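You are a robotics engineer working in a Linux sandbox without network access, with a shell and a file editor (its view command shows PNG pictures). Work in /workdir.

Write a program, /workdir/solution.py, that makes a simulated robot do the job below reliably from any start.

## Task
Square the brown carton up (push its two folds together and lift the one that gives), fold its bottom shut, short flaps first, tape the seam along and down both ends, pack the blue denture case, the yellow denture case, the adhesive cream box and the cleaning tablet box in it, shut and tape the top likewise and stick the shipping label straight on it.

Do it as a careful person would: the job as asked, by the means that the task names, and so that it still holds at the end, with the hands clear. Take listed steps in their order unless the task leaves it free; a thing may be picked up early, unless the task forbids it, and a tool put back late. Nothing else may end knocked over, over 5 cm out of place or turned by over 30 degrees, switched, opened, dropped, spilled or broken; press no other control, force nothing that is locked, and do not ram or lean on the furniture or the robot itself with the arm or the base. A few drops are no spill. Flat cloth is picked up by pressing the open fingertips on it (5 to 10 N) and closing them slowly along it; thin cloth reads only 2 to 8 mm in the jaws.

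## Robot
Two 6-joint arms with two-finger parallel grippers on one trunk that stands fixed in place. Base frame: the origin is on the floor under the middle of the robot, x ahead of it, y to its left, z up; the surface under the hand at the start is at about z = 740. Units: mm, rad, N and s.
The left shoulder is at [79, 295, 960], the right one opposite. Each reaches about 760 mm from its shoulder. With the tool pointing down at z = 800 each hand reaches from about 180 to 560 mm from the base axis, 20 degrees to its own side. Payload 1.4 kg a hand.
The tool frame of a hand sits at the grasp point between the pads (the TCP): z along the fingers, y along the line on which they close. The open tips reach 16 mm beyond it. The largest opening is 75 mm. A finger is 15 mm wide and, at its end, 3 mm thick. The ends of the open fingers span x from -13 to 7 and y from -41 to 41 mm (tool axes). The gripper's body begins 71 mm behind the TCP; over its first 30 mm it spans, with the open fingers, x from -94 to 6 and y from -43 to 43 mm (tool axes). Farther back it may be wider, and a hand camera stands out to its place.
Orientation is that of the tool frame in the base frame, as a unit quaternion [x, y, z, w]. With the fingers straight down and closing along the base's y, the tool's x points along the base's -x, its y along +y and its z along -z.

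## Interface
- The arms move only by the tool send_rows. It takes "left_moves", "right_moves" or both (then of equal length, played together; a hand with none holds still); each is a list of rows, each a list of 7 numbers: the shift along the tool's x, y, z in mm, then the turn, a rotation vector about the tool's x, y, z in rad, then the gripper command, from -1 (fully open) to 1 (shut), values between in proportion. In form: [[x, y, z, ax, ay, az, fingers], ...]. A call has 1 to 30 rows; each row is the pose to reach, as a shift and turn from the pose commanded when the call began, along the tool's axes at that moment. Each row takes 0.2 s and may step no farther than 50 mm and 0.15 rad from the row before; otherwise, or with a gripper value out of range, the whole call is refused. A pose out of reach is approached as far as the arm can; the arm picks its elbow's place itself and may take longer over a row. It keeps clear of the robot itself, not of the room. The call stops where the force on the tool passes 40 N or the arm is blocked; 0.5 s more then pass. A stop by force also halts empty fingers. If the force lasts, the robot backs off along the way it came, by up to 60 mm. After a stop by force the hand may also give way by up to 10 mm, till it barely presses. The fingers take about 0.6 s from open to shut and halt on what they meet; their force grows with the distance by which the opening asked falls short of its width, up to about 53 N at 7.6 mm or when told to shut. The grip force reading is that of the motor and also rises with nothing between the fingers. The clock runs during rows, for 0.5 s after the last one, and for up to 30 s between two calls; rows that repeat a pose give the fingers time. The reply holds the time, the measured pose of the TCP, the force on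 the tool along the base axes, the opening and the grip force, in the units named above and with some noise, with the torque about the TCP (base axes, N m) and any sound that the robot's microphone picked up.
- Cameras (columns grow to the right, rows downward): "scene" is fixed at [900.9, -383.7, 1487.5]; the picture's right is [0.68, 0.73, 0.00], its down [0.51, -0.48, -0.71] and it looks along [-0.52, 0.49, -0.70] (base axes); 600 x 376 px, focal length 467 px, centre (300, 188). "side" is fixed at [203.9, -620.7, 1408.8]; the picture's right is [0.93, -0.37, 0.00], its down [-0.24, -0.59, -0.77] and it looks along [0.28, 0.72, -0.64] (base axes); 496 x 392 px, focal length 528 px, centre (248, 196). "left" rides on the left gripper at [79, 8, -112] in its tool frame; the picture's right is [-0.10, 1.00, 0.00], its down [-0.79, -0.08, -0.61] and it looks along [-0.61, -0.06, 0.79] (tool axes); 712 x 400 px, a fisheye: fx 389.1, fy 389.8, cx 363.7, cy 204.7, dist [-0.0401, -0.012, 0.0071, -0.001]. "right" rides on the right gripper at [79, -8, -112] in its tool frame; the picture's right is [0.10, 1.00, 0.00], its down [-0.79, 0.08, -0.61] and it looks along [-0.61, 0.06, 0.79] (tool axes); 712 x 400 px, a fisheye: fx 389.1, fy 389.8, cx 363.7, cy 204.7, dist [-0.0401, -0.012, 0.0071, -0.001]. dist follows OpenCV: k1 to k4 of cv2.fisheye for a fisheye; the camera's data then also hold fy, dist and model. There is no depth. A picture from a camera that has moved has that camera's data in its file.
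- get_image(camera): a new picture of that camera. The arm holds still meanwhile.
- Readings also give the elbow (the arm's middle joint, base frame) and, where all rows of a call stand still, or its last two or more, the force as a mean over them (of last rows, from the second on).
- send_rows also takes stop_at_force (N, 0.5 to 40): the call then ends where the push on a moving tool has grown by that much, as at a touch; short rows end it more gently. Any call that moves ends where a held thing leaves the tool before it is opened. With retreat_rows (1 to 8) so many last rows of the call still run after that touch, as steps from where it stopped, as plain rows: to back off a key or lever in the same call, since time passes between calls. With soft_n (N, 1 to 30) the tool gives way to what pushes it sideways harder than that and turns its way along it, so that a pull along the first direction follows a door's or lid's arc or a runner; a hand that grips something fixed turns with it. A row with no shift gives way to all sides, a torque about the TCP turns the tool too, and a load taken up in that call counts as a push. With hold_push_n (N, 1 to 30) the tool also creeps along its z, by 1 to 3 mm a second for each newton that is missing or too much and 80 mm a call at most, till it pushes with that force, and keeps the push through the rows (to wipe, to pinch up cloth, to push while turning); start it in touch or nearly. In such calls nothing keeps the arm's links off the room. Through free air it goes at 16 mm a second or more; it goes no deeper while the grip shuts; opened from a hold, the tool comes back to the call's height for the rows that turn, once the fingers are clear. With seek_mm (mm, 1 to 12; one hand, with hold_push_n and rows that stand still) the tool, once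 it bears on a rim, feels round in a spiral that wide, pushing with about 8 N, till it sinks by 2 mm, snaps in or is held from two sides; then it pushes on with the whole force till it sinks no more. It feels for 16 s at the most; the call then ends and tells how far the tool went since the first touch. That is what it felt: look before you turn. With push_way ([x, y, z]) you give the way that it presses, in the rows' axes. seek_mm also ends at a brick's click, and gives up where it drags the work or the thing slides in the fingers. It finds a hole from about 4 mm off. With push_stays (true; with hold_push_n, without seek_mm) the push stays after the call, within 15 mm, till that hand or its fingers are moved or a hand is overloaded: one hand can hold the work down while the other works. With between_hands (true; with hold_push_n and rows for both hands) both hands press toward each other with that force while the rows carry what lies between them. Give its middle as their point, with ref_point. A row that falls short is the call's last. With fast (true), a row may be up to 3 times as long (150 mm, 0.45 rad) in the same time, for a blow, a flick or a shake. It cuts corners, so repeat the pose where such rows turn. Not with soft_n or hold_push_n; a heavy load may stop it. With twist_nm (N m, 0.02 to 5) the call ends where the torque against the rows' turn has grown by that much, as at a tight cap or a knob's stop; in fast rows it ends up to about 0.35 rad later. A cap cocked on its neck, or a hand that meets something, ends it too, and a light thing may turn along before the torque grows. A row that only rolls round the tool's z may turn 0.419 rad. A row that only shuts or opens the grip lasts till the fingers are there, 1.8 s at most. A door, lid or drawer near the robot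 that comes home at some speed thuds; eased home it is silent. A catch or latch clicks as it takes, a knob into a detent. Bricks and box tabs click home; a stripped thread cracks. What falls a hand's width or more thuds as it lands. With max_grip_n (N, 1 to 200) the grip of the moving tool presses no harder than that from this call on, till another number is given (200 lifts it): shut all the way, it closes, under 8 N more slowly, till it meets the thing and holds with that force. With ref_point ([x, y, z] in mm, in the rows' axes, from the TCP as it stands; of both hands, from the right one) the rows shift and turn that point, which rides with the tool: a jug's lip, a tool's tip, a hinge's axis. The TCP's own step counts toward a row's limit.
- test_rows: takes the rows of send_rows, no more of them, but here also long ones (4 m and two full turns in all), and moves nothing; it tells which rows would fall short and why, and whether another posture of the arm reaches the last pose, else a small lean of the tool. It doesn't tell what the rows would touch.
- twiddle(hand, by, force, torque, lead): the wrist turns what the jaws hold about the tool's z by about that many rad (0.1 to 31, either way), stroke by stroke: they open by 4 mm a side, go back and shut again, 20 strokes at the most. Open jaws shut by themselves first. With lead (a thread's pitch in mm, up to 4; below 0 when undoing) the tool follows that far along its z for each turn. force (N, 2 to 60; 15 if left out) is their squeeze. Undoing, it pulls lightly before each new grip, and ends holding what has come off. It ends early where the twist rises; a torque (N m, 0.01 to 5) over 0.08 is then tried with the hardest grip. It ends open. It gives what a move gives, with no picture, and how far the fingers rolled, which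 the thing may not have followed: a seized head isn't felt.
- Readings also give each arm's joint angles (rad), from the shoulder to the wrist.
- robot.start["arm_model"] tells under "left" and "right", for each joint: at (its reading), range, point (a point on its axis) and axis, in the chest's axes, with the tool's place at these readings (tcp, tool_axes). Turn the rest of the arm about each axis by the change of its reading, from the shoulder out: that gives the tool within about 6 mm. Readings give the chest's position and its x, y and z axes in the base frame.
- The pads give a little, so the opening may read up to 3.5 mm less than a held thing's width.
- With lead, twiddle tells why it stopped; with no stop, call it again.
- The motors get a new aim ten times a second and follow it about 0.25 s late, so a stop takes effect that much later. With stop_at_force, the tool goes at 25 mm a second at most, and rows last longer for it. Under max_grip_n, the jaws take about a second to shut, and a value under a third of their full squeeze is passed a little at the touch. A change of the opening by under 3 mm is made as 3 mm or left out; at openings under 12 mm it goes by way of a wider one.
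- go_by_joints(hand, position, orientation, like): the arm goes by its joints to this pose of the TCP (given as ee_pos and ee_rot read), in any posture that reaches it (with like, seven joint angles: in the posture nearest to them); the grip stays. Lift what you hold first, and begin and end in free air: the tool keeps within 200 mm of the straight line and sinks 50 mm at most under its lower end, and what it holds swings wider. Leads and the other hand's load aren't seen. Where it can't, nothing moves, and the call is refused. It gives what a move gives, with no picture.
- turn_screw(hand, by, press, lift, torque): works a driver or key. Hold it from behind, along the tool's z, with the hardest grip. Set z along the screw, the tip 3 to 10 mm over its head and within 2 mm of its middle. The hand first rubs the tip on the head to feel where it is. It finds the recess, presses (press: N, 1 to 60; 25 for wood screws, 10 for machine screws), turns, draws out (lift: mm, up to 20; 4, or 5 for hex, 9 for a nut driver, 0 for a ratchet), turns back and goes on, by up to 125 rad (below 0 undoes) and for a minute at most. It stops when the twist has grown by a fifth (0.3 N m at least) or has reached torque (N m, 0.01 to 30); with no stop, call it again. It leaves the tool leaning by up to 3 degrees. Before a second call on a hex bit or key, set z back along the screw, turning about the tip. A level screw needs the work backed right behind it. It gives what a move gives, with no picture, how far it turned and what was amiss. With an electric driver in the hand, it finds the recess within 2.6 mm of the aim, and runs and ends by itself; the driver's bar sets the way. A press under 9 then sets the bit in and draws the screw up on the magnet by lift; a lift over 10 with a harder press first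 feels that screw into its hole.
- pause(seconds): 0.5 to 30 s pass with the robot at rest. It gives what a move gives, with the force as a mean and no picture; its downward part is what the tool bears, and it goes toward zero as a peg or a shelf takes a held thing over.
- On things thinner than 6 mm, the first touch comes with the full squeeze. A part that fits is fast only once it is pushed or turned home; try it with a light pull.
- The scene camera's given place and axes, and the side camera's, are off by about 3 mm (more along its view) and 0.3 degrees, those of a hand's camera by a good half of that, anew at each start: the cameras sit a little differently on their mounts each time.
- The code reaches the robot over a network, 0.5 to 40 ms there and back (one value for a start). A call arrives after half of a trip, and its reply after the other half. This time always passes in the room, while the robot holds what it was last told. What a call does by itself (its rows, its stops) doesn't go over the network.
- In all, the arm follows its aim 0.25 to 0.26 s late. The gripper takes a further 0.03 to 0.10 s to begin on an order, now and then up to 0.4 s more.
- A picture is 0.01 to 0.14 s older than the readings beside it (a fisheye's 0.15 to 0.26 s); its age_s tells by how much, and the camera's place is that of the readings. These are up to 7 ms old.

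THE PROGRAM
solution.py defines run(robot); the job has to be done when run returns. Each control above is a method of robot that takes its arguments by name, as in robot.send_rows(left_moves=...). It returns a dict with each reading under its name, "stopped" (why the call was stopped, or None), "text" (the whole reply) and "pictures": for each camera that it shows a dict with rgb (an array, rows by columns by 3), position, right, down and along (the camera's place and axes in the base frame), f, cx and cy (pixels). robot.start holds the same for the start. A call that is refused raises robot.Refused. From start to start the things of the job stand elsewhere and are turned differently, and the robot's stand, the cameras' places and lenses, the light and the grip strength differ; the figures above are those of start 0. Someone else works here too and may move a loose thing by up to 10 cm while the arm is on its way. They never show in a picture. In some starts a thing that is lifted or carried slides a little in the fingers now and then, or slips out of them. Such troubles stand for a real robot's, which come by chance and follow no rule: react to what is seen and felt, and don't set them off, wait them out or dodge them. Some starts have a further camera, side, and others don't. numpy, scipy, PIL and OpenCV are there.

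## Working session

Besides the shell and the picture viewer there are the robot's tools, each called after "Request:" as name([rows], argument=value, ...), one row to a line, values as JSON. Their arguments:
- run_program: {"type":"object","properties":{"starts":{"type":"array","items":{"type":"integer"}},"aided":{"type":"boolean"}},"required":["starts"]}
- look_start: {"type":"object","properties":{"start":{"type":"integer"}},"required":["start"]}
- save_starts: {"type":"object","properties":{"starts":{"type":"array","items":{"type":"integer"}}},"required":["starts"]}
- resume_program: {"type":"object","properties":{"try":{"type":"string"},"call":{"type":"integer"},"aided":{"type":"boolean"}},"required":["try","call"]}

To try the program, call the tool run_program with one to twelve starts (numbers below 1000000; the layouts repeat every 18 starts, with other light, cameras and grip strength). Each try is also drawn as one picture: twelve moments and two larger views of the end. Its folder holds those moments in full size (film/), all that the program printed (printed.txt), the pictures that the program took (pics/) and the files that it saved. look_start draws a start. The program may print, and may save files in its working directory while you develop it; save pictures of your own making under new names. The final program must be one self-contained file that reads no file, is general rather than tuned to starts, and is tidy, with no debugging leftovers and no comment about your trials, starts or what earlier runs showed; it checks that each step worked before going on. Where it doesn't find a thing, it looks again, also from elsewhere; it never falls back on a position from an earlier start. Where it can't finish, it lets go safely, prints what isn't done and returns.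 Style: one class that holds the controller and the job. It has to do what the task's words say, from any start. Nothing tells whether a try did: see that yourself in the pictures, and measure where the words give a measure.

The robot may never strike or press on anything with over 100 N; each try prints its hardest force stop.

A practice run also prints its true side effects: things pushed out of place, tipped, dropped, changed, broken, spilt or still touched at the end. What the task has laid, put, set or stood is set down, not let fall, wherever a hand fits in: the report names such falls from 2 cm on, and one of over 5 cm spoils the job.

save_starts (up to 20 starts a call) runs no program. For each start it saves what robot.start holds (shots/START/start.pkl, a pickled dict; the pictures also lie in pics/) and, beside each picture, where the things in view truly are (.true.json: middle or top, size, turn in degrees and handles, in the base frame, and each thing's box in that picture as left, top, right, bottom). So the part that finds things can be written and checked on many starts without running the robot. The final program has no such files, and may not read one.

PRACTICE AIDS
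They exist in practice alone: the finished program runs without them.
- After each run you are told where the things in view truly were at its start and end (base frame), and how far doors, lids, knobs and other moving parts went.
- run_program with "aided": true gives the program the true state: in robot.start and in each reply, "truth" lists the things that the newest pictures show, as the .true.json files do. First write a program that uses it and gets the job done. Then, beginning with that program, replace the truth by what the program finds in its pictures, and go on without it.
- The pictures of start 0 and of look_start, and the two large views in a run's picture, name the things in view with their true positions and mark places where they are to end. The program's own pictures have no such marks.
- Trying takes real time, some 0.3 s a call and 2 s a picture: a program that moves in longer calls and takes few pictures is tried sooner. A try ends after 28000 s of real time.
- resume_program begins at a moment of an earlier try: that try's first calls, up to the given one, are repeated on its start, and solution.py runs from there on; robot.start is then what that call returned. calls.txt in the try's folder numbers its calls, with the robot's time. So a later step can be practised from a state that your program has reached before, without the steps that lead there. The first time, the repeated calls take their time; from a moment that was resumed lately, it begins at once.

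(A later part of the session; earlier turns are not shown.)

View /workdir/v/m.png

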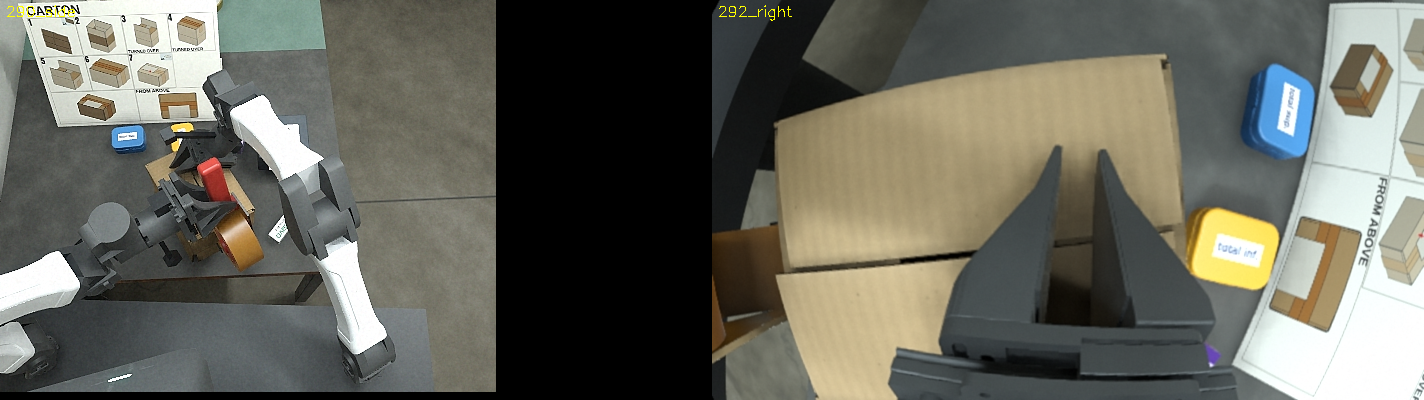

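```bash
cd /workdir; ls; wc -l f/* src/*
```

```text
__pycache__
b.sh
cal.pkl
d.sh
dbg.txt
dev.py
e1.py
e10.py
e11.py
e12.py
e13.py
e14.py
e15.py
e2.py
e3.py
e4.py
e5.py
e6.py
e7.py
e8.py
e9.py
f
f1.py
f2.py
fake.py
kin.py
lay.py
lib.py
m.sh
mont.py
mv.py
okbad.pkl
pics
plot.py
runs
shots
solution.py
src
start0
states.pkl
t_arm.py
t_ba.py
t_ba2.py
t_ba3.py
t_ba4.py
t_ba5.py
t_ba6.py
t_ba7.py
t_ba8.py
t_ba9.py
t_body.py
t_body2.py
t_body3.py
t_cal.py
t_cal2.py
t_cam.py
t_fix.py
t_fr.py
t_grip.py
t_gun.py
t_hold.py
t_ik.py
t_kp.py
t_pnp.py
t_reach.py
t_rect.py
t_tape.py
t_turn.py
t_x.py
v
x1.py
x2.py
x3.py
  231 f/00_head.py
   41 f/05_things.py
  203 f/20_arm.py
   99 f/50_close.py
   29 f/60_gun.py
   10 f/dev0.py
   63 f/dev1.py
  289 src/base.py
  104 src/flaps.py
   80 src/fold.py
   85 src/geo.py
   44 src/gun.py
  207 src/see.py
   63 src/sq.py
    3 src/t5.py
  146 src/turn.py
 1697 total
```

```bash
cd /workdir; cat f/00_head.py f/05_things.py f/dev0.py
```

```text
"""Builds a flat carton, packs it, tapes it shut and labels it, with two soft arms.

Lengths are in mm, angles in degrees, forces in N. A pose is a pair of a place and axes, a box is a pose with half sizes.
The geometry takes any leading dimensions, so that whole paths, and many candidates for them, are worked out at once.
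"""
import cv2
import numpy as np
from scipy import ndimage
from scipy.spatial.transform import Rotation

rad, deg = np.radians, np.degrees
EX, EY, EZ = EYE = np.eye(3)
HANDS = ("left", "right")
SIDE = {"left": 1.0, "right": -1.0}
OTHER = {"left": "right", "right": "left"}
TABLE = 740.0

JOINT_LOW = np.array([-148, -88, 2, -88, 2, -118.0])
JOINT_HIGH = np.array([173, 118, 175, 88, 178, 118.0])
STIFFNESS = rad([80, 80, 80, 10, 10, 10])  # N m for each degree
FRICTION = np.array([0.35, 1.0, 0.8, 0.09, 0.1, 0.08])
MOST_TORQUE = np.array([5, 6, 5, 2.5, 2.5, 1.2])

# An arm's error: six joint offsets, its shift, its pitch, the wrist's softness, and its camera's shift and turn.
USUAL_ERROR = np.array([0, 0.3, 0, 1.0, 0, 0, 4, -1, -3, -0.8, 0.85, 0, 0, 0, 0, 0, 0])
ERROR_SPREAD = np.array([0.6, 0.5, 0.5, 2.5, 1.5, 1.5, 2.5, 2, 2, 0.3, 0.25, 1.7, 1.7, 1.7, 0.17, 0.17, 0.17])

# Spheres (x, y, z, radius) in the tool's axes; a finger's y counts from its pad.
FINGER = np.array([(-3, 1.5, 14, 2), (5, 1.5, 14, 2), (-10, 3, 4, 3), (4, 3, 4, 3), (-19, 4, -6, 4), (3, 4, -6, 4), (-27, 6, -18, 6),
                   (1, 6, -18, 6), (-35, 8, -30, 8), (-1, 8, -30, 8), (-43, 14, -50, 14), (-7, 14, -50, 14), (-84, 14, -63, 12)])
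PALM = np.array([(x, y, -77, 12) for x in (-83, -44, -5) for y in (-32, 0, 32)] + [(-44, 0, z, 31) for z in (-115, -150, -180)]
                + [(x, 0, -128, 9) for x in (5, 35, 58)] + [(86, 0, -126, 21)])
TIP_SPHERES = 8
TIP, HEEL = np.array([0, 0, 16.0]), np.array([-5, 0, 16.0])
TRUNK = [(np.array([0, 0, 825.0]), EYE, np.array([190, 440, 37.0])), (np.array([0, 0, 1200.0]), EYE, np.array([40, 40, 400.0]))]


def vec(*parts):
    return np.stack(np.broadcast_arrays(*parts), -1).astype(float)


def size(v):
    return np.linalg.norm(v, axis=-1)


def unit(v):
    return v / size(v)[..., None]


def times(amount, v):
    return np.asarray(amount)[..., None] * v


def sin(angle):
    return np.sin(rad(angle))


def cos(angle):
    return np.cos(rad(angle))


def heading(v):
    return deg(np.arctan2(v[..., 1], v[..., 0]))


def wrap(angle, period=360):
    return (angle + period / 2) % period - period / 2


def turn(axis, angle):
    skew, angle = np.cross(EYE, np.asarray(axis)[..., None, :]), np.asarray(angle)[..., None, None]
    return EYE + sin(angle) * skew + (1 - cos(angle)) * (skew @ skew)


def spin(v):
    """The turn about v by its length."""
    return turn(v / (size(v)[..., None] + 1e-12), size(v))


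def spun(axes):
    return deg(Rotation.from_matrix(axes.reshape(-1, 3, 3)).as_rotvec()).reshape(axes.shape[:-1])


def back(axes):
    return np.swapaxes(axes, -1, -2)


def apply(axes, v):
    return (axes @ np.asarray(v, float)[..., None])[..., 0]


def frame(z, y):
    z, y = np.broadcast_arrays(unit(z), y)
    y = unit(y - times((y * z).sum(-1), z))
    return np.stack([np.cross(y, z), y, z], -1)


def leaning(x, y, roll):
    """The tool pointing down, rolled about the vertical and then leant toward x and y."""
    return spin(vec(y, np.negative(x), 0)) @ turn(EZ, roll) @ frame(-EZ, EY)


def within(outer, inner):
    """A pose or box given in the axes of another pose."""
    return (outer[0] + apply(outer[1], inner[0]), outer[1] @ inner[1], *inner[2:])


def inverse(pose):
    return -apply(back(pose[1]), pose[0]), back(pose[1])


def shifted(pose, by):
    return (pose[0] + by, *pose[1:])


def withdrawn(pose, by):
    """The tool drawn back along its fingers."""
    return pose[0] - times(by, pose[1][..., 2]), pose[1]


def tool_at(point, axes, spot=TIP):
    """The pose at which that spot of the tool lies on the point."""
    return point - apply(axes, spot), axes


def rows(path):
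    """The path with as many places as axes, and at least one row."""
    shape = np.broadcast_shapes(path[0].shape[:-1], path[1].shape[:-2], (1,))
    return np.broadcast_to(path[0], shape + (3,)), np.broadcast_to(path[1], shape + (3, 3))


def row(path, index):
    places, axes = rows(path)
    return places[..., index, :], axes[..., index, :, :]


def joined(*paths):
    paths = [rows(path) for path in paths]
    lead = np.broadcast_shapes(*(path[0].shape[:-2] for path in paths))
    return tuple(np.concatenate([np.broadcast_to(path[k], lead + path[k].shape[-2 - k:]) for path in paths], -2 - k) for k in (0, 1))


def least(*values):
    return np.min(np.broadcast_arrays(*values), 0)


def chain(hand, q):
    """The tool's pose, the axes behind joint 4, and the places of shoulder, elbow, joint 4 and wrist."""
    side = SIDE[hand]
    base = turn(EZ, -side * q[..., 0])
    points = [vec(60, 300 * side, 960) + 20 * base[..., 0]]
    for k, link in enumerate(((0, 0, 264), (-60, 0, 245), (0, 0, 74))):
        axes = base @ turn(EY, q[..., 1:k + 2].sum(-1))
        points.append(points[-1] + apply(axes, link))
    tool = axes @ turn(EX, side * (90 - q[..., 4])) @ turn(EZ, -side * q[..., 5])
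    return (points[-1] + apply(tool, (44, 0, 166.3)), tool), axes, points


def solve(hand, pose):
    """The joint angles for a pose, and how much farther the arm could stretch."""
    side, forearm, crook = SIDE[hand], np.hypot(245, 60), deg(np.arctan2(60, 245))
    wrist = pose[0] - apply(pose[1], (44, 0, 166.3)) - vec(60, 300 * side, 960)
    axes = turn(EZ, -heading(wrist)) @ pose[1]
    lean, swing = (heading(axes[..., ::-2, 2]) + 30) % 360 - 30, deg(np.arcsin(np.clip(-axes[..., 1, 2], -1, 1)))
    roll = heading((turn(EX, -swing) @ turn(EY, -lean) @ axes)[..., 0])
    reach = vec(wrist[..., 2] - 74 * cos(lean), size(wrist[..., :2]) - 20 - 74 * sin(lean))
    bend = deg(np.arccos(np.clip((size(reach) ** 2 - 264 ** 2 - forearm ** 2) / (2 * 264 * forearm), -1, 1)))
    upper = heading(reach) - heading(vec(264 + forearm * cos(bend), forearm * sin(bend)))
    q = vec(-side * heading(wrist), upper, bend + crook, lean - upper - bend - crook, 90 - side * swing, -side * roll)
    return q, 264 + forearm - size(reach)


def jacobian(hand, q, spot):
    """For each joint, how a spot of the tool shifts (m) and turns for each rad."""
    tool, axes, (shoulder, elbow, fourth, wrist) = chain(hand, q)
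    side, point = SIDE[hand], tool[0] + apply(tool[1], spot)
    joints = [(-side * EZ, vec(60, 300 * side, 0)), (axes[..., 1], shoulder), (axes[..., 1], elbow), (axes[..., 1], fourth),
              (-side * axes[..., 0], wrist), (-side * tool[1][..., 2], wrist)]
    return np.stack([np.concatenate(np.broadcast_arrays(np.cross(axis, point - at) / 1000, axis), -1) for axis, at in joints], -2)


def sag(q, error):
    """How far the links stand from where the motors read, by their offsets and their weight."""
    lean, swing = q[..., 1:4].sum(-1), q[..., 4] - 90
    wrist = sin(lean) * (0.69 + 0.62 * cos(swing)), 0.62 * sin(swing) * cos(lean)
    elbow = wrist[0] + 4.5 * sin(q[..., 1] + q[..., 2] - 14)
    soft = [error[10] * (0.37 * torque + 0.12 * np.tanh(torque / 0.05)) for torque in wrist]
    return error[:6] + vec(0, 0.03 * (elbow + 7.2 * sin(q[..., 1])), 0.03 * elbow, *soft, 0)


def mounting(error):
    pivot, axes = vec(60, 0, 960), turn(EY, error[9])
    return pivot + error[6:9] - axes @ pivot, axes


def true_pose(hand, q, error):
    return within(mounting(error), chain(hand, q + sag(q, error))[0])


def motor_angles(hand, pose, error):
    """What the motors read at a true pose, and the margin to the nearest limit."""
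    q, spare = solve(hand, within(inverse(mounting(error)), pose))
    q = q - sag(q - error[:6], error)
    return q, np.minimum(np.minimum(q - JOINT_LOW, JOINT_HIGH - q).min(-1), spare / 2)


def box_gap(spheres, box):
    """For each pose and sphere, its distance from the box."""
    local = np.abs((spheres[0] - np.asarray(box[0])[..., None, :]) @ box[1]) - box[2]
    return size(np.maximum(local, 0)) + np.minimum(local.max(-1), 0) - spheres[1]


def sphere_gap(one, other):
    square = (one[0] ** 2).sum(-1)[..., None] + (other[0] ** 2).sum(-1)[..., None, :] - 2 * one[0] @ back(other[0])
    return (np.sqrt(np.maximum(square, 0)) - one[1][:, None] - other[1]).min((-1, -2))


def search(score, *bounds, rounds=8, crowd=96):
    """The parameters within the bounds that score highest, and that score. score gets a column of values for each."""
    low, high = np.array(bounds, float).T
    chance = np.random.default_rng(0)
    tried = chance.uniform(low, high, (4 * crowd, len(low)))
    scores = score(*tried.T[..., None])
    for _ in range(rounds):
        top = np.argsort(-scores)[:crowd // 6]
        tried, scores = tried[top], scores[top]
        parents = tried[chance.integers(len(top), size=crowd) ** 2 // len(top)]
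        spread = (0.7 * tried.std(0) + 0.02 * (high - low)) * chance.uniform(0.1, 1, (crowd, 1))
        new = np.clip(parents + spread * chance.normal(size=parents.shape), low, high)
        tried, scores = np.vstack([tried, new]), np.r_[scores, score(*new.T[..., None])]
    return tried[scores.argmax()], scores.max()


def hinge(facing, angle):
    """The hinge of the upper flap on the wall that faces that way, folded in by the angle: x out of the flap, z to its rim."""
    return within((0, turn(EZ, facing)), (vec(70, 0, 48) if facing % 180 else vec(95, 0, 44.5), turn(EY, np.negative(angle))))


def flap(carton, facing, angle):
    return within(within(carton, hinge(facing, angle)), (vec(0, 0, 35), EYE, vec(1.75, 95 if facing % 180 else 67, 35)))


def on_flap(carton, facing, angle, along, out):
    return within(within(carton, hinge(facing, angle)), (vec(3, along, out), EYE))[0]


def flap_grip(carton, facing, angle, slant, along, out=52):
    """The jaws round a flap, the fingers slanting along its hinge."""
    return within(within(carton, hinge(facing, angle)), (vec(0, along, out), frame(vec(0, sin(slant), -cos(slant)), -EX)))


def body(carton, above=48):
    """The carton's box from the table up to that height over its middle."""
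    below = carton[0][..., 2] - TABLE
    return within(carton, (vec(0, 0, (above - below) / 2), EYE, vec(97, 72, (above + below) / 2)))


# The tape gun's axes: x toward its roller, y toward its roll, z up as it lies.
ROLLER = vec(142, -47, 0)
GUN_WEIGHT = 5.5
GUN_SPHERES = np.array([(x, -15, 0, 18) for x in (-140, -112, -84, -56)] + [(35, 12, 0, 56), (-20, -15, -10, 22), (95, -30, -22, 12), (125, -25, 0, 14)]
                       + [(142, -47, z, 13) for z in (-17, 0, 17)])


def gun_grip(facing):
    """The jaws round the gun's handle, with the hand's camera toward the roller (1) or away from it (-1)."""
    return vec(-52 + 8 * facing, -15, -7), frame(-EZ, -facing * EY)


def gun_on(carton, along, up, slope, across=0):
    """The gun with its roller at that place in the plane of the seam."""
    return within(carton, tool_at(vec(along, across, up), frame(EY, vec(-sin(slope), 0, cos(slope))), ROLLER))


import pickle
np.set_printoptions(precision=1, suppress=True, linewidth=200)
DBG = open("dbg.txt", "w")
TRUTH, LOG, STATES = {}, [], open("states.pkl", "wb")


def say(*a):
    print(*[round(float(k), 1) if isinstance(k, (float, np.floating)) else k for k in a], file=DBG, flush=True)
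```

```bash
cd /workdir; cat f/20_arm.py f/dev1.py
```

```text
class Packer:
    """The controller of both arms, and the job."""

    def __init__(self, robot):
        self.robot, self.now = robot, robot.start
        self.error = {hand: USUAL_ERROR for hand in HANDS}
        self.sent = {hand: self.reading(hand) for hand in HANDS}
        self.goal = {hand: self.pose(hand) for hand in HANDS}
        self.opening = {hand: min(self.now[hand + "_opening"], 75) for hand in HANDS}
        self.bias = {hand: np.zeros(6) for hand in HANDS}
        self.drag = {hand: np.zeros(6) for hand in HANDS}
        self.push = {hand: (np.zeros(3), TIP) for hand in HANDS}
        self.weight = {hand: (np.zeros(3), TIP) for hand in HANDS}
        self.carried = {hand: np.zeros((0, 4)) for hand in HANDS}
        self.things = {}

    # The arms

    def call(self, name, **arguments):
        self.now = {**self.now, **getattr(self.robot, name)(**arguments)}
        self.noted(name, arguments)  #DEV

    def reading(self, hand):
        return vec(*self.now[hand + "_ee_pos"]), Rotation.from_quat(self.now[hand + "_ee_rot"]).as_matrix()

    def angles(self, hand):
        return solve(hand, self.reading(hand))[0]

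    def lag(self, hand):
        return solve(hand, self.sent[hand])[0] - self.angles(hand)

    def link_angles(self, hand):
        """The motors' angles, less what the gears give under the load."""
        lag = self.lag(hand)
        return self.angles(hand) - 0.04 * lag - vec(0.12, 0, 0, 0, 0, 0) * np.tanh(10 * lag)

    def pose(self, hand):
        return true_pose(hand, self.link_angles(hand), self.error[hand])

    def point(self, hand, spot=TIP):
        return within(self.pose(hand), (spot, EYE))[0]

    def torque(self, hand, q, load):
        return apply(jacobian(hand, q, load[1])[..., :3], load[0])

    def felt(self, hand, spot=TIP):
        """The force that the tool exerts at that spot, besides bearing what it holds."""
        q = self.angles(hand)
        torque = STIFFNESS * self.lag(hand) - self.torque(hand, q, self.weight[hand]) - FRICTION * self.drag[hand]
        return np.linalg.lstsq(jacobian(hand, q, spot)[:, :3] / FRICTION[:, None], torque / FRICTION, rcond=None)[0]

    def resume(self, hand):
        """Makes the pose where the hand stands its command again."""
        place, axes = self.sent[hand] = self.reading(hand)
        try:
            self.call("go_by_joints", hand=hand, position=place.tolist(), orientation=Rotation.from_matrix(axes).as_quat().tolist())
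        except self.robot.Refused:
            pass
        self.goal[hand], self.bias[hand] = self.pose(hand), np.zeros(6)

    def send(self, paths, **options):
        """Plays the paths' rows, each led by as much as friction and loads hold the arm back."""
        commands = {}
        for hand, path in paths.items():
            q = motor_angles(hand, joined(self.goal[hand], path), self.error[hand])[0]
            drags = []
            for change in np.diff(q, axis=0):
                self.drag[hand] = np.clip(self.drag[hand] + change / 0.2, -1, 1)
                drags.append(self.drag[hand])
            before = solve(hand, self.sent[hand])[0]
            lead = self.bias[hand] + sum(self.torque(hand, q, load[hand]) for load in (self.push, self.weight)) / STIFFNESS
            lead += 0.7 * FRICTION / STIFFNESS * np.array(drags[:1] + drags)
            lead += times(np.linspace(1, 0, len(q)) ** 2, before - q[0] - lead[0])
            commands[hand], self.goal[hand] = np.clip(q + lead, JOINT_LOW + 0.3, JOINT_HIGH - 0.3), row(path, -1)
        poses = [chain(hand, q)[0] for hand, q in commands.items()]
        strides = np.max([np.maximum(size(np.diff(p, axis=0)) / 45, size(spun(back(R[:-1]) @ R[1:])) / 8) for p, R in poses], 0)
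        marks = np.concatenate([k + np.arange(1, n + 1) / n for k, n in enumerate(strides.astype(int) + 1)])
        for part in np.array_split(marks, -(-len(marks) // 30)):
            moves = {}
            for hand, q in commands.items():
                path = chain(hand, vec(*(np.interp(part, np.arange(len(q)), joint) for joint in q.T)))[0]
                place, axes = within(inverse(self.sent[hand]), path)
                moves[hand + "_moves"] = np.c_[place, rad(spun(axes)), np.full(len(part), 1 - self.opening[hand] / 37.5)].tolist()
                self.sent[hand] = row(path, -1)
            self.call("send_rows", **moves, **options)
            if self.now["stopped"] or "out of reach" in self.now["text"]:
                for hand in paths:
                    self.resume(hand)
                return False
        return True

    def spaced(self, paths, step):
        """The paths from the hands' goals on, with equal numbers of rows at most one step apart."""
        count = max(len(rows(path)[0]) for path in paths.values())
        ways = {hand: joined(self.goal[hand], row(path, np.minimum(np.arange(count), len(rows(path)[0]) - 1))) for hand, path in paths.items()}
        legs = {hand: (np.diff(p, axis=0), spun(R[1:] @ back(R[:-1]))) for hand, (p, R) in ways.items()}
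        steps = np.max([np.maximum(size(shift) / step, size(swing) / min(step / 2.5, 7)) for shift, swing in legs.values()], 0).astype(int) + 1
        leg, share = np.repeat(np.arange(count), steps), np.concatenate([np.arange(1, n + 1) / n for n in steps])
        return {hand: (p[leg] + times(share, legs[hand][0][leg]), spin(times(share, legs[hand][1][leg])) @ R[leg]) for hand, (p, R) in ways.items()}

    def move(self, step=15, **paths):
        return self.send(self.spaced(paths, step))

    def correct(self, hand):
        """Leads the arm on by what it still lacks of its goal, except in the direction in which it pushes."""
        q, (force, spot) = self.link_angles(hand), self.push[hand]
        motion = jacobian(hand, q, spot).T
        way = np.r_[force / (size(force) + 1e-9), 0, 0, 0]
        lack = motion @ (motor_angles(hand, self.goal[hand], self.error[hand])[0] - q)
        torque = STIFFNESS * (self.bias[hand] + 0.8 * np.linalg.solve(motion, lack - way * (way @ lack)))
        torque -= (way @ np.linalg.solve(motion.T, torque)) * (way @ motion)
        self.bias[hand] = torque / max(1, *np.abs(torque / MOST_TORQUE)) / STIFFNESS

    def settle(self, *hands, rounds=2):
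        for _ in range(rounds):
            for hand in hands:
                self.correct(hand)
            self.send({hand: self.goal[hand] for hand in hands})

    def follow(self, step=8, **paths):
        """Goes along the paths row by row, and corrects the arms after each."""
        paths = self.spaced(paths, step)
        for k in range(len(next(iter(paths.values()))[0])):
            if not self.send({hand: row(path, k) for hand, path in paths.items()}):
                return False
            for hand in paths:
                self.correct(hand)
        return True

    def press(self, hand, force, spot=TIP):
        self.push[hand] = np.array(force, float), spot

    def relax(self, *hands):
        for hand in hands:
            self.push[hand], self.bias[hand] = (np.zeros(3), TIP), np.zeros(6)

    def jaws(self, hand, opening, **options):
        self.opening[hand] = opening
        self.send({hand: row(self.goal[hand], [0] * 5)}, **options)
        return self.now[hand + "_opening"]

    # Keeping clear

    def spheres(self, hand, path, opening=0):
        """Spheres that cover the arm along a path, the fingertips first, and its margin to the limits."""
        path = rows(path)
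        q, margin = motor_angles(hand, path, self.error[hand])
        finger = FINGER + (0, opening / 2, 0, 0)
        tool = np.vstack([np.stack([finger, finger * (1, -1, 1, 1)], 1).reshape(-1, 4), PALM, self.carried[hand]])
        _, axes, (shoulder, elbow, fourth, wrist) = chain(hand, q + self.error[hand][:6])
        forearm = -230 * (axes @ turn(EY, -q[..., 3]))[..., 2]
        arm = [(wrist - 62 * axes[..., 0], 42), ((wrist + fourth) / 2 - 45 * axes[..., 0], 30), (elbow, 48), (0.4 * shoulder + 0.6 * elbow, 38)]
        arm += [(fourth + share * forearm, 43) for share in np.linspace(0, 1, 5)]
        links = np.stack([centre for centre, _ in arm], -2) + self.error[hand][6:9]
        centres = np.concatenate([path[0][..., None, :] + tool[:, :3] @ back(path[1]), links], -2)
        return centres, np.r_[tool[:, 3], [radius for _, radius in arm]], margin

    def standing(self, hand):
        return self.spheres(hand, self.goal[hand], self.opening[hand])

    def room(self, *without):
        return TRUNK + [box for name, box in self.things.items() if name not in without]

    def gaps(self, spheres, boxes, arms=(), table=TABLE):
        """For each pose, the least distance from the limits, the table, the boxes and other arms."""
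        return least(2.5 * spheres[2], (spheres[0][..., 2] - spheres[1]).min(-1) - table,
                     *(box_gap(spheres, box).min(-1) for box in boxes), *(sphere_gap(spheres, arm) - 6 for arm in arms))

    def slant_gaps(self, spheres, *boxes):
        """The same for boxes that the fingertips touch: near the tips, a small distance counts for more."""
        share = np.clip(size(spheres[0] - spheres[0][..., :4, :].mean(-2, keepdims=True)) / 150, 0.05, 1)
        return least(*((box_gap(spheres, box) / share)[..., TIP_SPHERES:].min(-1) for box in boxes))

    def travel(self, hand, pose, opening=None, boxes=None):
        """Goes through free air, along a curve of the joints that keeps clear of everything."""
        opening = self.opening[hand] if opening is None else opening
        boxes, other = self.room() if boxes is None else boxes, [self.standing(OTHER[hand])]
        first, last = motor_angles(hand, joined(self.goal[hand], pose), self.error[hand])[0]

        def curve(bulge, count=19):
            t, bulge = np.linspace(0, 1, count)[:, None], vec(*bulge)
            q = first + (last - first) * t + 3 * t * (1 - t) * ((1 - t) * bulge[..., :6] + t * bulge[..., 6:])
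            return true_pose(hand, np.clip(q, JOINT_LOW, JOINT_HIGH), self.error[hand])

        def score(*bulge):
            path = curve(bulge)
            gaps = self.gaps(self.spheres(hand, path, max(opening, self.opening[hand])), boxes, other)
            run = np.cumsum(size(np.diff(path[0], axis=-2, prepend=path[0][..., :1, :])), -1)
            wanted = least(35, gaps[..., :1] + run / 4, gaps[..., -1:] + (run[..., -1:] - run) / 4)
            return (gaps - wanted).min(-1) - np.abs(vec(*bulge)).sum((-1, -2)) / 25 - run[..., -1] / 100

        bulge, best = np.zeros(12), score(*np.zeros((12, 1, 1)))[0]
        for reach in (20, 45, 80):
            if best < -9 - reach / 10:
                bulge, best = max((bulge, best), search(score, *[(-reach, reach)] * 12, crowd=48, rounds=10), key=lambda found: found[1])
        say("travel", hand, round(best), self.gaps(self.spheres(hand, curve(bulge), opening), boxes, other)[::3].round()) if best < -15 else 0  #DEV
        self.relax(hand)
        self.opening[hand] = opening
        path = curve(bulge, 41)
        count = int(np.maximum(size(np.diff(path[0], axis=0)) / 28, size(spun(path[1][1:] @ back(path[1][:-1]))) / 6).sum()) + 3
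        return self.send({hand: row(curve(bulge, count), slice(1, None))})

    def noted(self, name, arguments):
        self.calls = getattr(self, "calls", 0) + 1
        pickle.dump((self.calls, pickle.dumps({"was": {k: v for k, v in self.now.items() if k not in ("pictures", "text")}, **{k: v for k, v in vars(self).items() if k not in ("robot", "now", "views", "was") and not callable(v)}})), STATES)
        STATES.flush()
        for t in self.now.get("truth") or []:
            TRUTH[t["name"].replace("brown carton ", "")] = t
        extra = [l for l in self.now["text"].split("\n") if l and not l.startswith(("time", "left_", "right_", "chest", "left joints", "right joints", "stops so far"))]
        if extra and name != "get_image":
            say("TEXT", self.calls, *extra)

    def show(self, tag="", hands="", ref=None):
        T = {t["name"].replace("brown carton ", ""): t for t in self.now.get("truth") or []}
        out = [self.calls, tag] + ["".join(w[0] for w in n.split()).replace("f", "F", n.startswith("front")) + "=%d" % t["now"] for n, t in sorted(T.items())
                                   if "now" in t and "door" not in n and "back wall" != n != "right wall" and abs(t["now"]) > 1.5]
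        if "inside" in T:
            out += [T["inside"]["top"], "%d" % T["inside"]["yaw"]]
        if "brown carton" in T:
            out += ["t%d" % T["brown carton"]["tilt"]]
        for h in HANDS:
            if h[0] in hands:
                p, R = self.pose(h)
                spot = self.push[h][1]
                G = EYE if ref is None else ref[1]
                out += ["|" + h[0], (self.point(h, spot) - (0 if ref is None else ref[0])) @ G, "e", (self.point(h, spot) - within(self.goal[h], (spot, EYE))[0]) @ G,
                        size(spun(R @ self.goal[h][1].T)), "F", self.felt(h, spot) @ G]
        say(*out)

    def peek(self, *cameras):
        for camera in cameras or ("side", "scene"):
            if camera in self.robot.start["pictures"] or camera != "side" or True:
                try:
                    self.call("get_image", camera=camera)
                except self.robot.Refused:
                    pass

    def true_carton(self, z=860):
        for n in ("inside", "brown carton", "left wall", "right wall"):
            TRUTH.pop(n, None)
        self.peek()
        T = TRUTH
        if "inside" in T:
            c, X = vec(*T["inside"]["top"]), turn(EZ, T["inside"]["yaw"]) @ EX
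            c = c + X * 70 * sin(90 - T.get("left wall", T.get("right wall", {"now": 90}))["now"])
        else:
            l, r = vec(*T["left wall"]["centre"]), vec(*T["right wall"]["centre"])
            c, X = (l + r) / 2, unit(l - r)
        c[2] = z
        return c, turn(EZ, heading(X if X[1] + X[0] > 0 else -X))

    def start5(self):
        self.error = {"left": vec(-0.3, 0.4, -0.2, 3.7, -0.5, 0.9, 13.2, 1.1, -4.3, -0.8, 1, -0.1, -0.6, 0.5, -0.1, -0.1, 0.0),
                      "right": vec(-0.1, 1.1, -0.7, 2.6, -0.6, 0.9, 10.2, -2.0, -3.5, -1.2, 1, -2.7, -1.0, 0, 0, 0, 0)}
        for n, c, s, yaw in (("blue", (568, 219, 758), (78, 58, 36), -82), ("yellow", (569, 84, 758), (78, 58, 36), 11), ("cream", (366, -171, 752), (105, 30, 24), 144),
                             ("tablets", (573, -31, 757), (70, 45, 34), -102), ("feeder", (543, -159, 778), (120, 144, 76), -86), ("gun", (418, 395, 769), (307, 125, 58), 9)):
            self.things[n] = vec(*c), turn(EZ, yaw), vec(*s) / 2
        self.things["wall"] = within((vec(395, 111, 740), turn(EZ, 4)), (vec(0, 885, 400), EYE, vec(2000, 500, 1000)))
        self.things["leaflet"] = within((vec(395, 111, 740), turn(EZ, 4)), (vec(380, 0, 130), EYE, vec(100, 400, 135)))
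        for h in HANDS:
            self.resume(h)

    def restore(self):
        vars(self).update(pickle.loads(SAVED))
```

```bash
cd /workdir; cat f/50_close.py f/60_gun.py x2.py m.sh d.sh; ls runs | tail -15
```

```text
    # Folding

    def fold_long_flaps(self, carton, target, along=55):
        """The right hand sets the carton to the target by its right flap; both hands fold the long flaps over the short ones."""
        room, rolled, hold = self.room("carton"), np.linspace(0, 57, 4), self.plan_hold(target, along)
        ploughing = hold(vec(66, 52, 40, 33, 24), vec(47, 38, 24, 11, 1))
        plough = self.spheres("right", row(ploughing, [0, 2, 3, 4]), 36)

        def spanning(sideways, lean, across, high):
            return within(target, tool_at(vec(0, across, high), turn(EX, sideways) @ turn(EY, lean) @ frame(-EZ, EX)))

        def score(slant, where, *span):
            free = joined(flap_grip(carton, -90, 0, slant, where, vec(100, 52)), flap_grip(target, -90, 40, slant, where))
            right, left = self.spheres("right", flap_grip(target, -90, rolled, slant, where), 4), self.spheres("left", spanning(*span, vec(44, 44, 44, 44)), 75)
            return least(self.gaps(self.spheres("right", free, 45), room).min(-1), self.gaps(right, room, [left]).min(-1), 20,
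                         box_gap(right, body(target)).min((-1, -2)) + 12, self.gaps(left, room, [plough]).min(-1),
                         self.gaps(left, [flap(target, 90, 0), flap(target, -90, rolled)]).min(-1) + 5) \
                - (abs(where / 20) + abs(span[1] / 3) + abs(span[2] / 20))[:, 0]

        (slant, where, *span), best = search(score, (20, 75), (-75, -20), (-45, 10), (-15, 15), (0, 45))
        say("long", vec(slant, where, *span), best)  #DEV
        self.things["carton"] = body(carton, 118)
        self.travel("right", flap_grip(carton, -90, 0, slant, where, 100), 45)
        self.follow(15, right=flap_grip(carton, -90, 0, slant, where))
        self.settle("right")
        self.jaws("right", 0)
        self.show("gripped", "r", carton)  #DEV
        start, end = flap_grip(carton, -90, 0, slant, where), flap_grip(target, -90, 0, slant, where)
        self.follow(15, right=joined(shifted(start, 3 * EZ), shifted(end, 3 * EZ), end))
        self.settle("right")
        self.show("set", "r", target)  #DEV
        self.things["carton"] = body(target, 70)
        self.travel("left", withdrawn(spanning(*span, 44), 125), 75, self.room() + [flap(target, side, 0) for side in (90, -90)])
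        self.follow(15, left=spanning(*span, 44))
        self.settle("left", rounds=1)
        self.show("shorts", "l", target)  #DEV
        self.follow(right=flap_grip(target, -90, rolled[1:], slant, where))
        self.show("roll", "r", target)  #DEV
        self.follow(right=flap_grip(target, -90, 40, slant, where))
        self.jaws("right", 25)
        self.relax("right")
        self.move(right=withdrawn(self.goal["right"], 50))
        self.show("released", "l", target)  #DEV
        self.things["carton"] = body(target, 105)
        self.travel("right", hold(90, 60), 36)
        self.follow(right=ploughing)
        self.press("right", -8 * EZ, HEEL)
        self.settle("right", rounds=1)
        self.relax("left")
        self.move(left=withdrawn(self.goal["left"], 125))
        self.show("pressed", "r", target)  #DEV
        self.fold_last_flap(target, hold, along)

    def fold_last_flap(self, carton, hold, along):
        room, folding, still = self.room("carton"), np.linspace(-30, 70, 6), [self.standing("right")]

        def pushing(x, y, roll, dx, dy, angles=folding):
            share = (angles + 30) / 100
            return tool_at(on_flap(carton, 90, angles, -along, 60), leaning(x + share * dx, y + share * dy, roll))

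        def score(*way):
            left = self.spheres("left", pushing(*way))
            return least(self.gaps(left, room, still), self.slant_gaps(left, flap(carton, 90, folding)), 20).min(-1) - (abs(way[3] / 50) + abs(way[4] / 50))[:, 0]

        way, best = search(score, (-40, 60), (-60, 60), (-180, 180), (-30, 30), (-30, 30))
        say("second", way, best)  #DEV
        self.things["carton"] = body(carton, 120)
        self.travel("left", shifted(row(pushing(*way), 0), 10 * carton[1][:, 1]), 0)
        self.press("right", -11 * EZ, HEEL)
        for angle in (-15, -5, 0, 4, 8, 12, 18, 24, 30, 37, 44, 52, 60, 66, 72):
            self.follow(left=pushing(*way, angle), right=self.goal["right"])
            self.show("push %d" % angle, "lr", carton) if angle in (30, 72) else 0  #DEV
        self.relax("left", "right")
        self.move(left=pushing(*way, vec(50, 30, 0)), right=hold(30, 10))
        self.move(left=withdrawn(self.goal["left"], 50), right=hold(30, 75, 38))
        self.show("creased", "r", carton)  #DEV
        carton = self.true_carton(carton[0][2])
        hold = self.plan_hold(carton, along)
        self.opening["right"] = 14
        self.move(right=hold(-32, 75, 38))
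        self.follow(right=hold(vec(-32, -8, -2), vec(50, 20, 0), 38))
        self.press("right", -10 * EZ, HEEL)
        self.settle("right", rounds=2)
        self.things["carton"] = body(carton)
        self.show("hold", "r", carton)  #DEV

    def plan_hold(self, carton, along, arms=()):
        """A pose in which the right hand's fingers lie across the seam and keep both long flaps down."""
        def holding(crossing, out=0, up=0, lean=45):
            return within(carton, tool_at(vec(along, 14 - out, 46 + up), turn(EZ, crossing) @ frame(vec(0, sin(lean), -cos(lean)), EX), HEEL))

        def score(crossing):
            right = self.spheres("right", holding(crossing, vec(0, 20, 30, 70), vec(0, 0, 25, 60), vec(38, 45, 45, 45)), 36)
            return least(self.gaps(right, self.room("carton"), arms), 25).min(-1) - abs(crossing[:, 0]) / 3

        way, best = search(score, (-30, 30), rounds=1, crowd=12)
        say("hold", way, best)  #DEV
        return lambda *place: holding(*way, *place)

    # The tape gun

    def take_gun(self, gun, facing):
        grip = within(gun, gun_grip(facing))
        self.things["gun"] = (*gun, vec(153, 62, 29))
        self.travel("left", withdrawn(grip, 70), 55)
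        self.follow(15, left=withdrawn(grip, 25))
        self.move(6, left=grip)
        width = self.jaws("left", 0)
        say("gun width", width)  #DEV
        self.gun_hold = inverse(gun_grip(facing))
        self.carried["left"] = np.c_[within(self.gun_hold, (GUN_SPHERES[:, :3], EYE))[0], GUN_SPHERES[:, 3]]
        self.weight["left"] = GUN_WEIGHT * EZ, within(self.gun_hold, (vec(35, 0, -5), EYE))[0]
        del self.things["gun"]
        self.follow(left=shifted(grip, 15 * EZ))

    def holding_gun(self, gun):
        return within(gun, inverse(self.gun_hold))

    def lay_gun(self, gun):
        grip = self.holding_gun(gun)
        self.follow(left=shifted(grip, 4 * EZ))
        self.weight["left"], self.carried["left"] = (np.zeros(3), TIP), np.zeros((0, 4))
        self.relax("left")
        self.move(5, left=grip)
        self.jaws("left", 55)
        self.move(left=withdrawn(grip, 70))
        self.things["gun"] = (*gun, vec(153, 62, 29))


def run(robot):
    b = Packer(robot)
    b.calls = 108; b.start5()
    gun = vec(427, 356, 769), turn(EZ, -51)
    b.things["gun"] = (*gun, vec(153, 62, 29))
    target = vec(385, 45, 859), turn(EZ, 27)
    b.fold_long_flaps(b.true_carton(859), target)
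    b.peek("right")
    b.take_gun(gun, 1)
    b.follow(15, left=shifted(b.goal["left"], 45 * EZ))
    carton = b.true_carton(859); say(carton[0], heading(carton[1][:, 0]))
    spot = within(b.gun_hold, (ROLLER, EYE))[0]
    b.travel("left", b.holding_gun(gun_on(carton, -130, 90, 75)))
    b.press("left", (0, 0, 0), spot)
    b.settle("left"); b.show("over", "lr", carton)
    b.follow(15, left=b.holding_gun(gun_on(carton, -122, 5, 75))); b.show("before", "lr", carton)
    b.peek("side", "scene", "right"); say(TRUTH["red tape gun"], within(b.pose("left"), b.gun_hold)[0])
#!/bin/bash
# dev build: m.sh exp.py [run call]   (with run and call, b.restore() takes up the controller's state of that moment)
cd /workdir; cat f/0*.py f/dev0.py f/1*.py f/2*.py f/dev1.py f/[3-8]*.py "$1" > solution.py 2>/dev/null
[ -n "$2" ] && python3 - "$2" "$3" >> solution.py <<'PY'
import pickle, sys, glob
f = open(glob.glob('runs/%s*/states.pkl' % sys.argv[1])[0], 'rb')
while True:
    n, state = pickle.load(f)
    if n == int(sys.argv[2]):
        print("\nSAVED =", repr(state)); break
PY
python3 -m py_compile solution.py
#!/bin/bash
d=$(ls -d /workdir/runs/*/ | sort | tail -${2:-1}); for x in $d; do echo $x; sed -E 's/  +/ /g; s/\.0([], ])/\1/g; s/\.([] ])/\1/g; s/\[ /[/g; s/ \]/]/g; s/, / /g' $x/dbg.txt | cut -c1-${1:-200}; done
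035_start5
036_start5
037_start5
038_start5
039_start5
040_start5
041_start5
042_start5
043_start5
044_start5
045_start5
046_start5
047_start5
048_start5
049_start5
```

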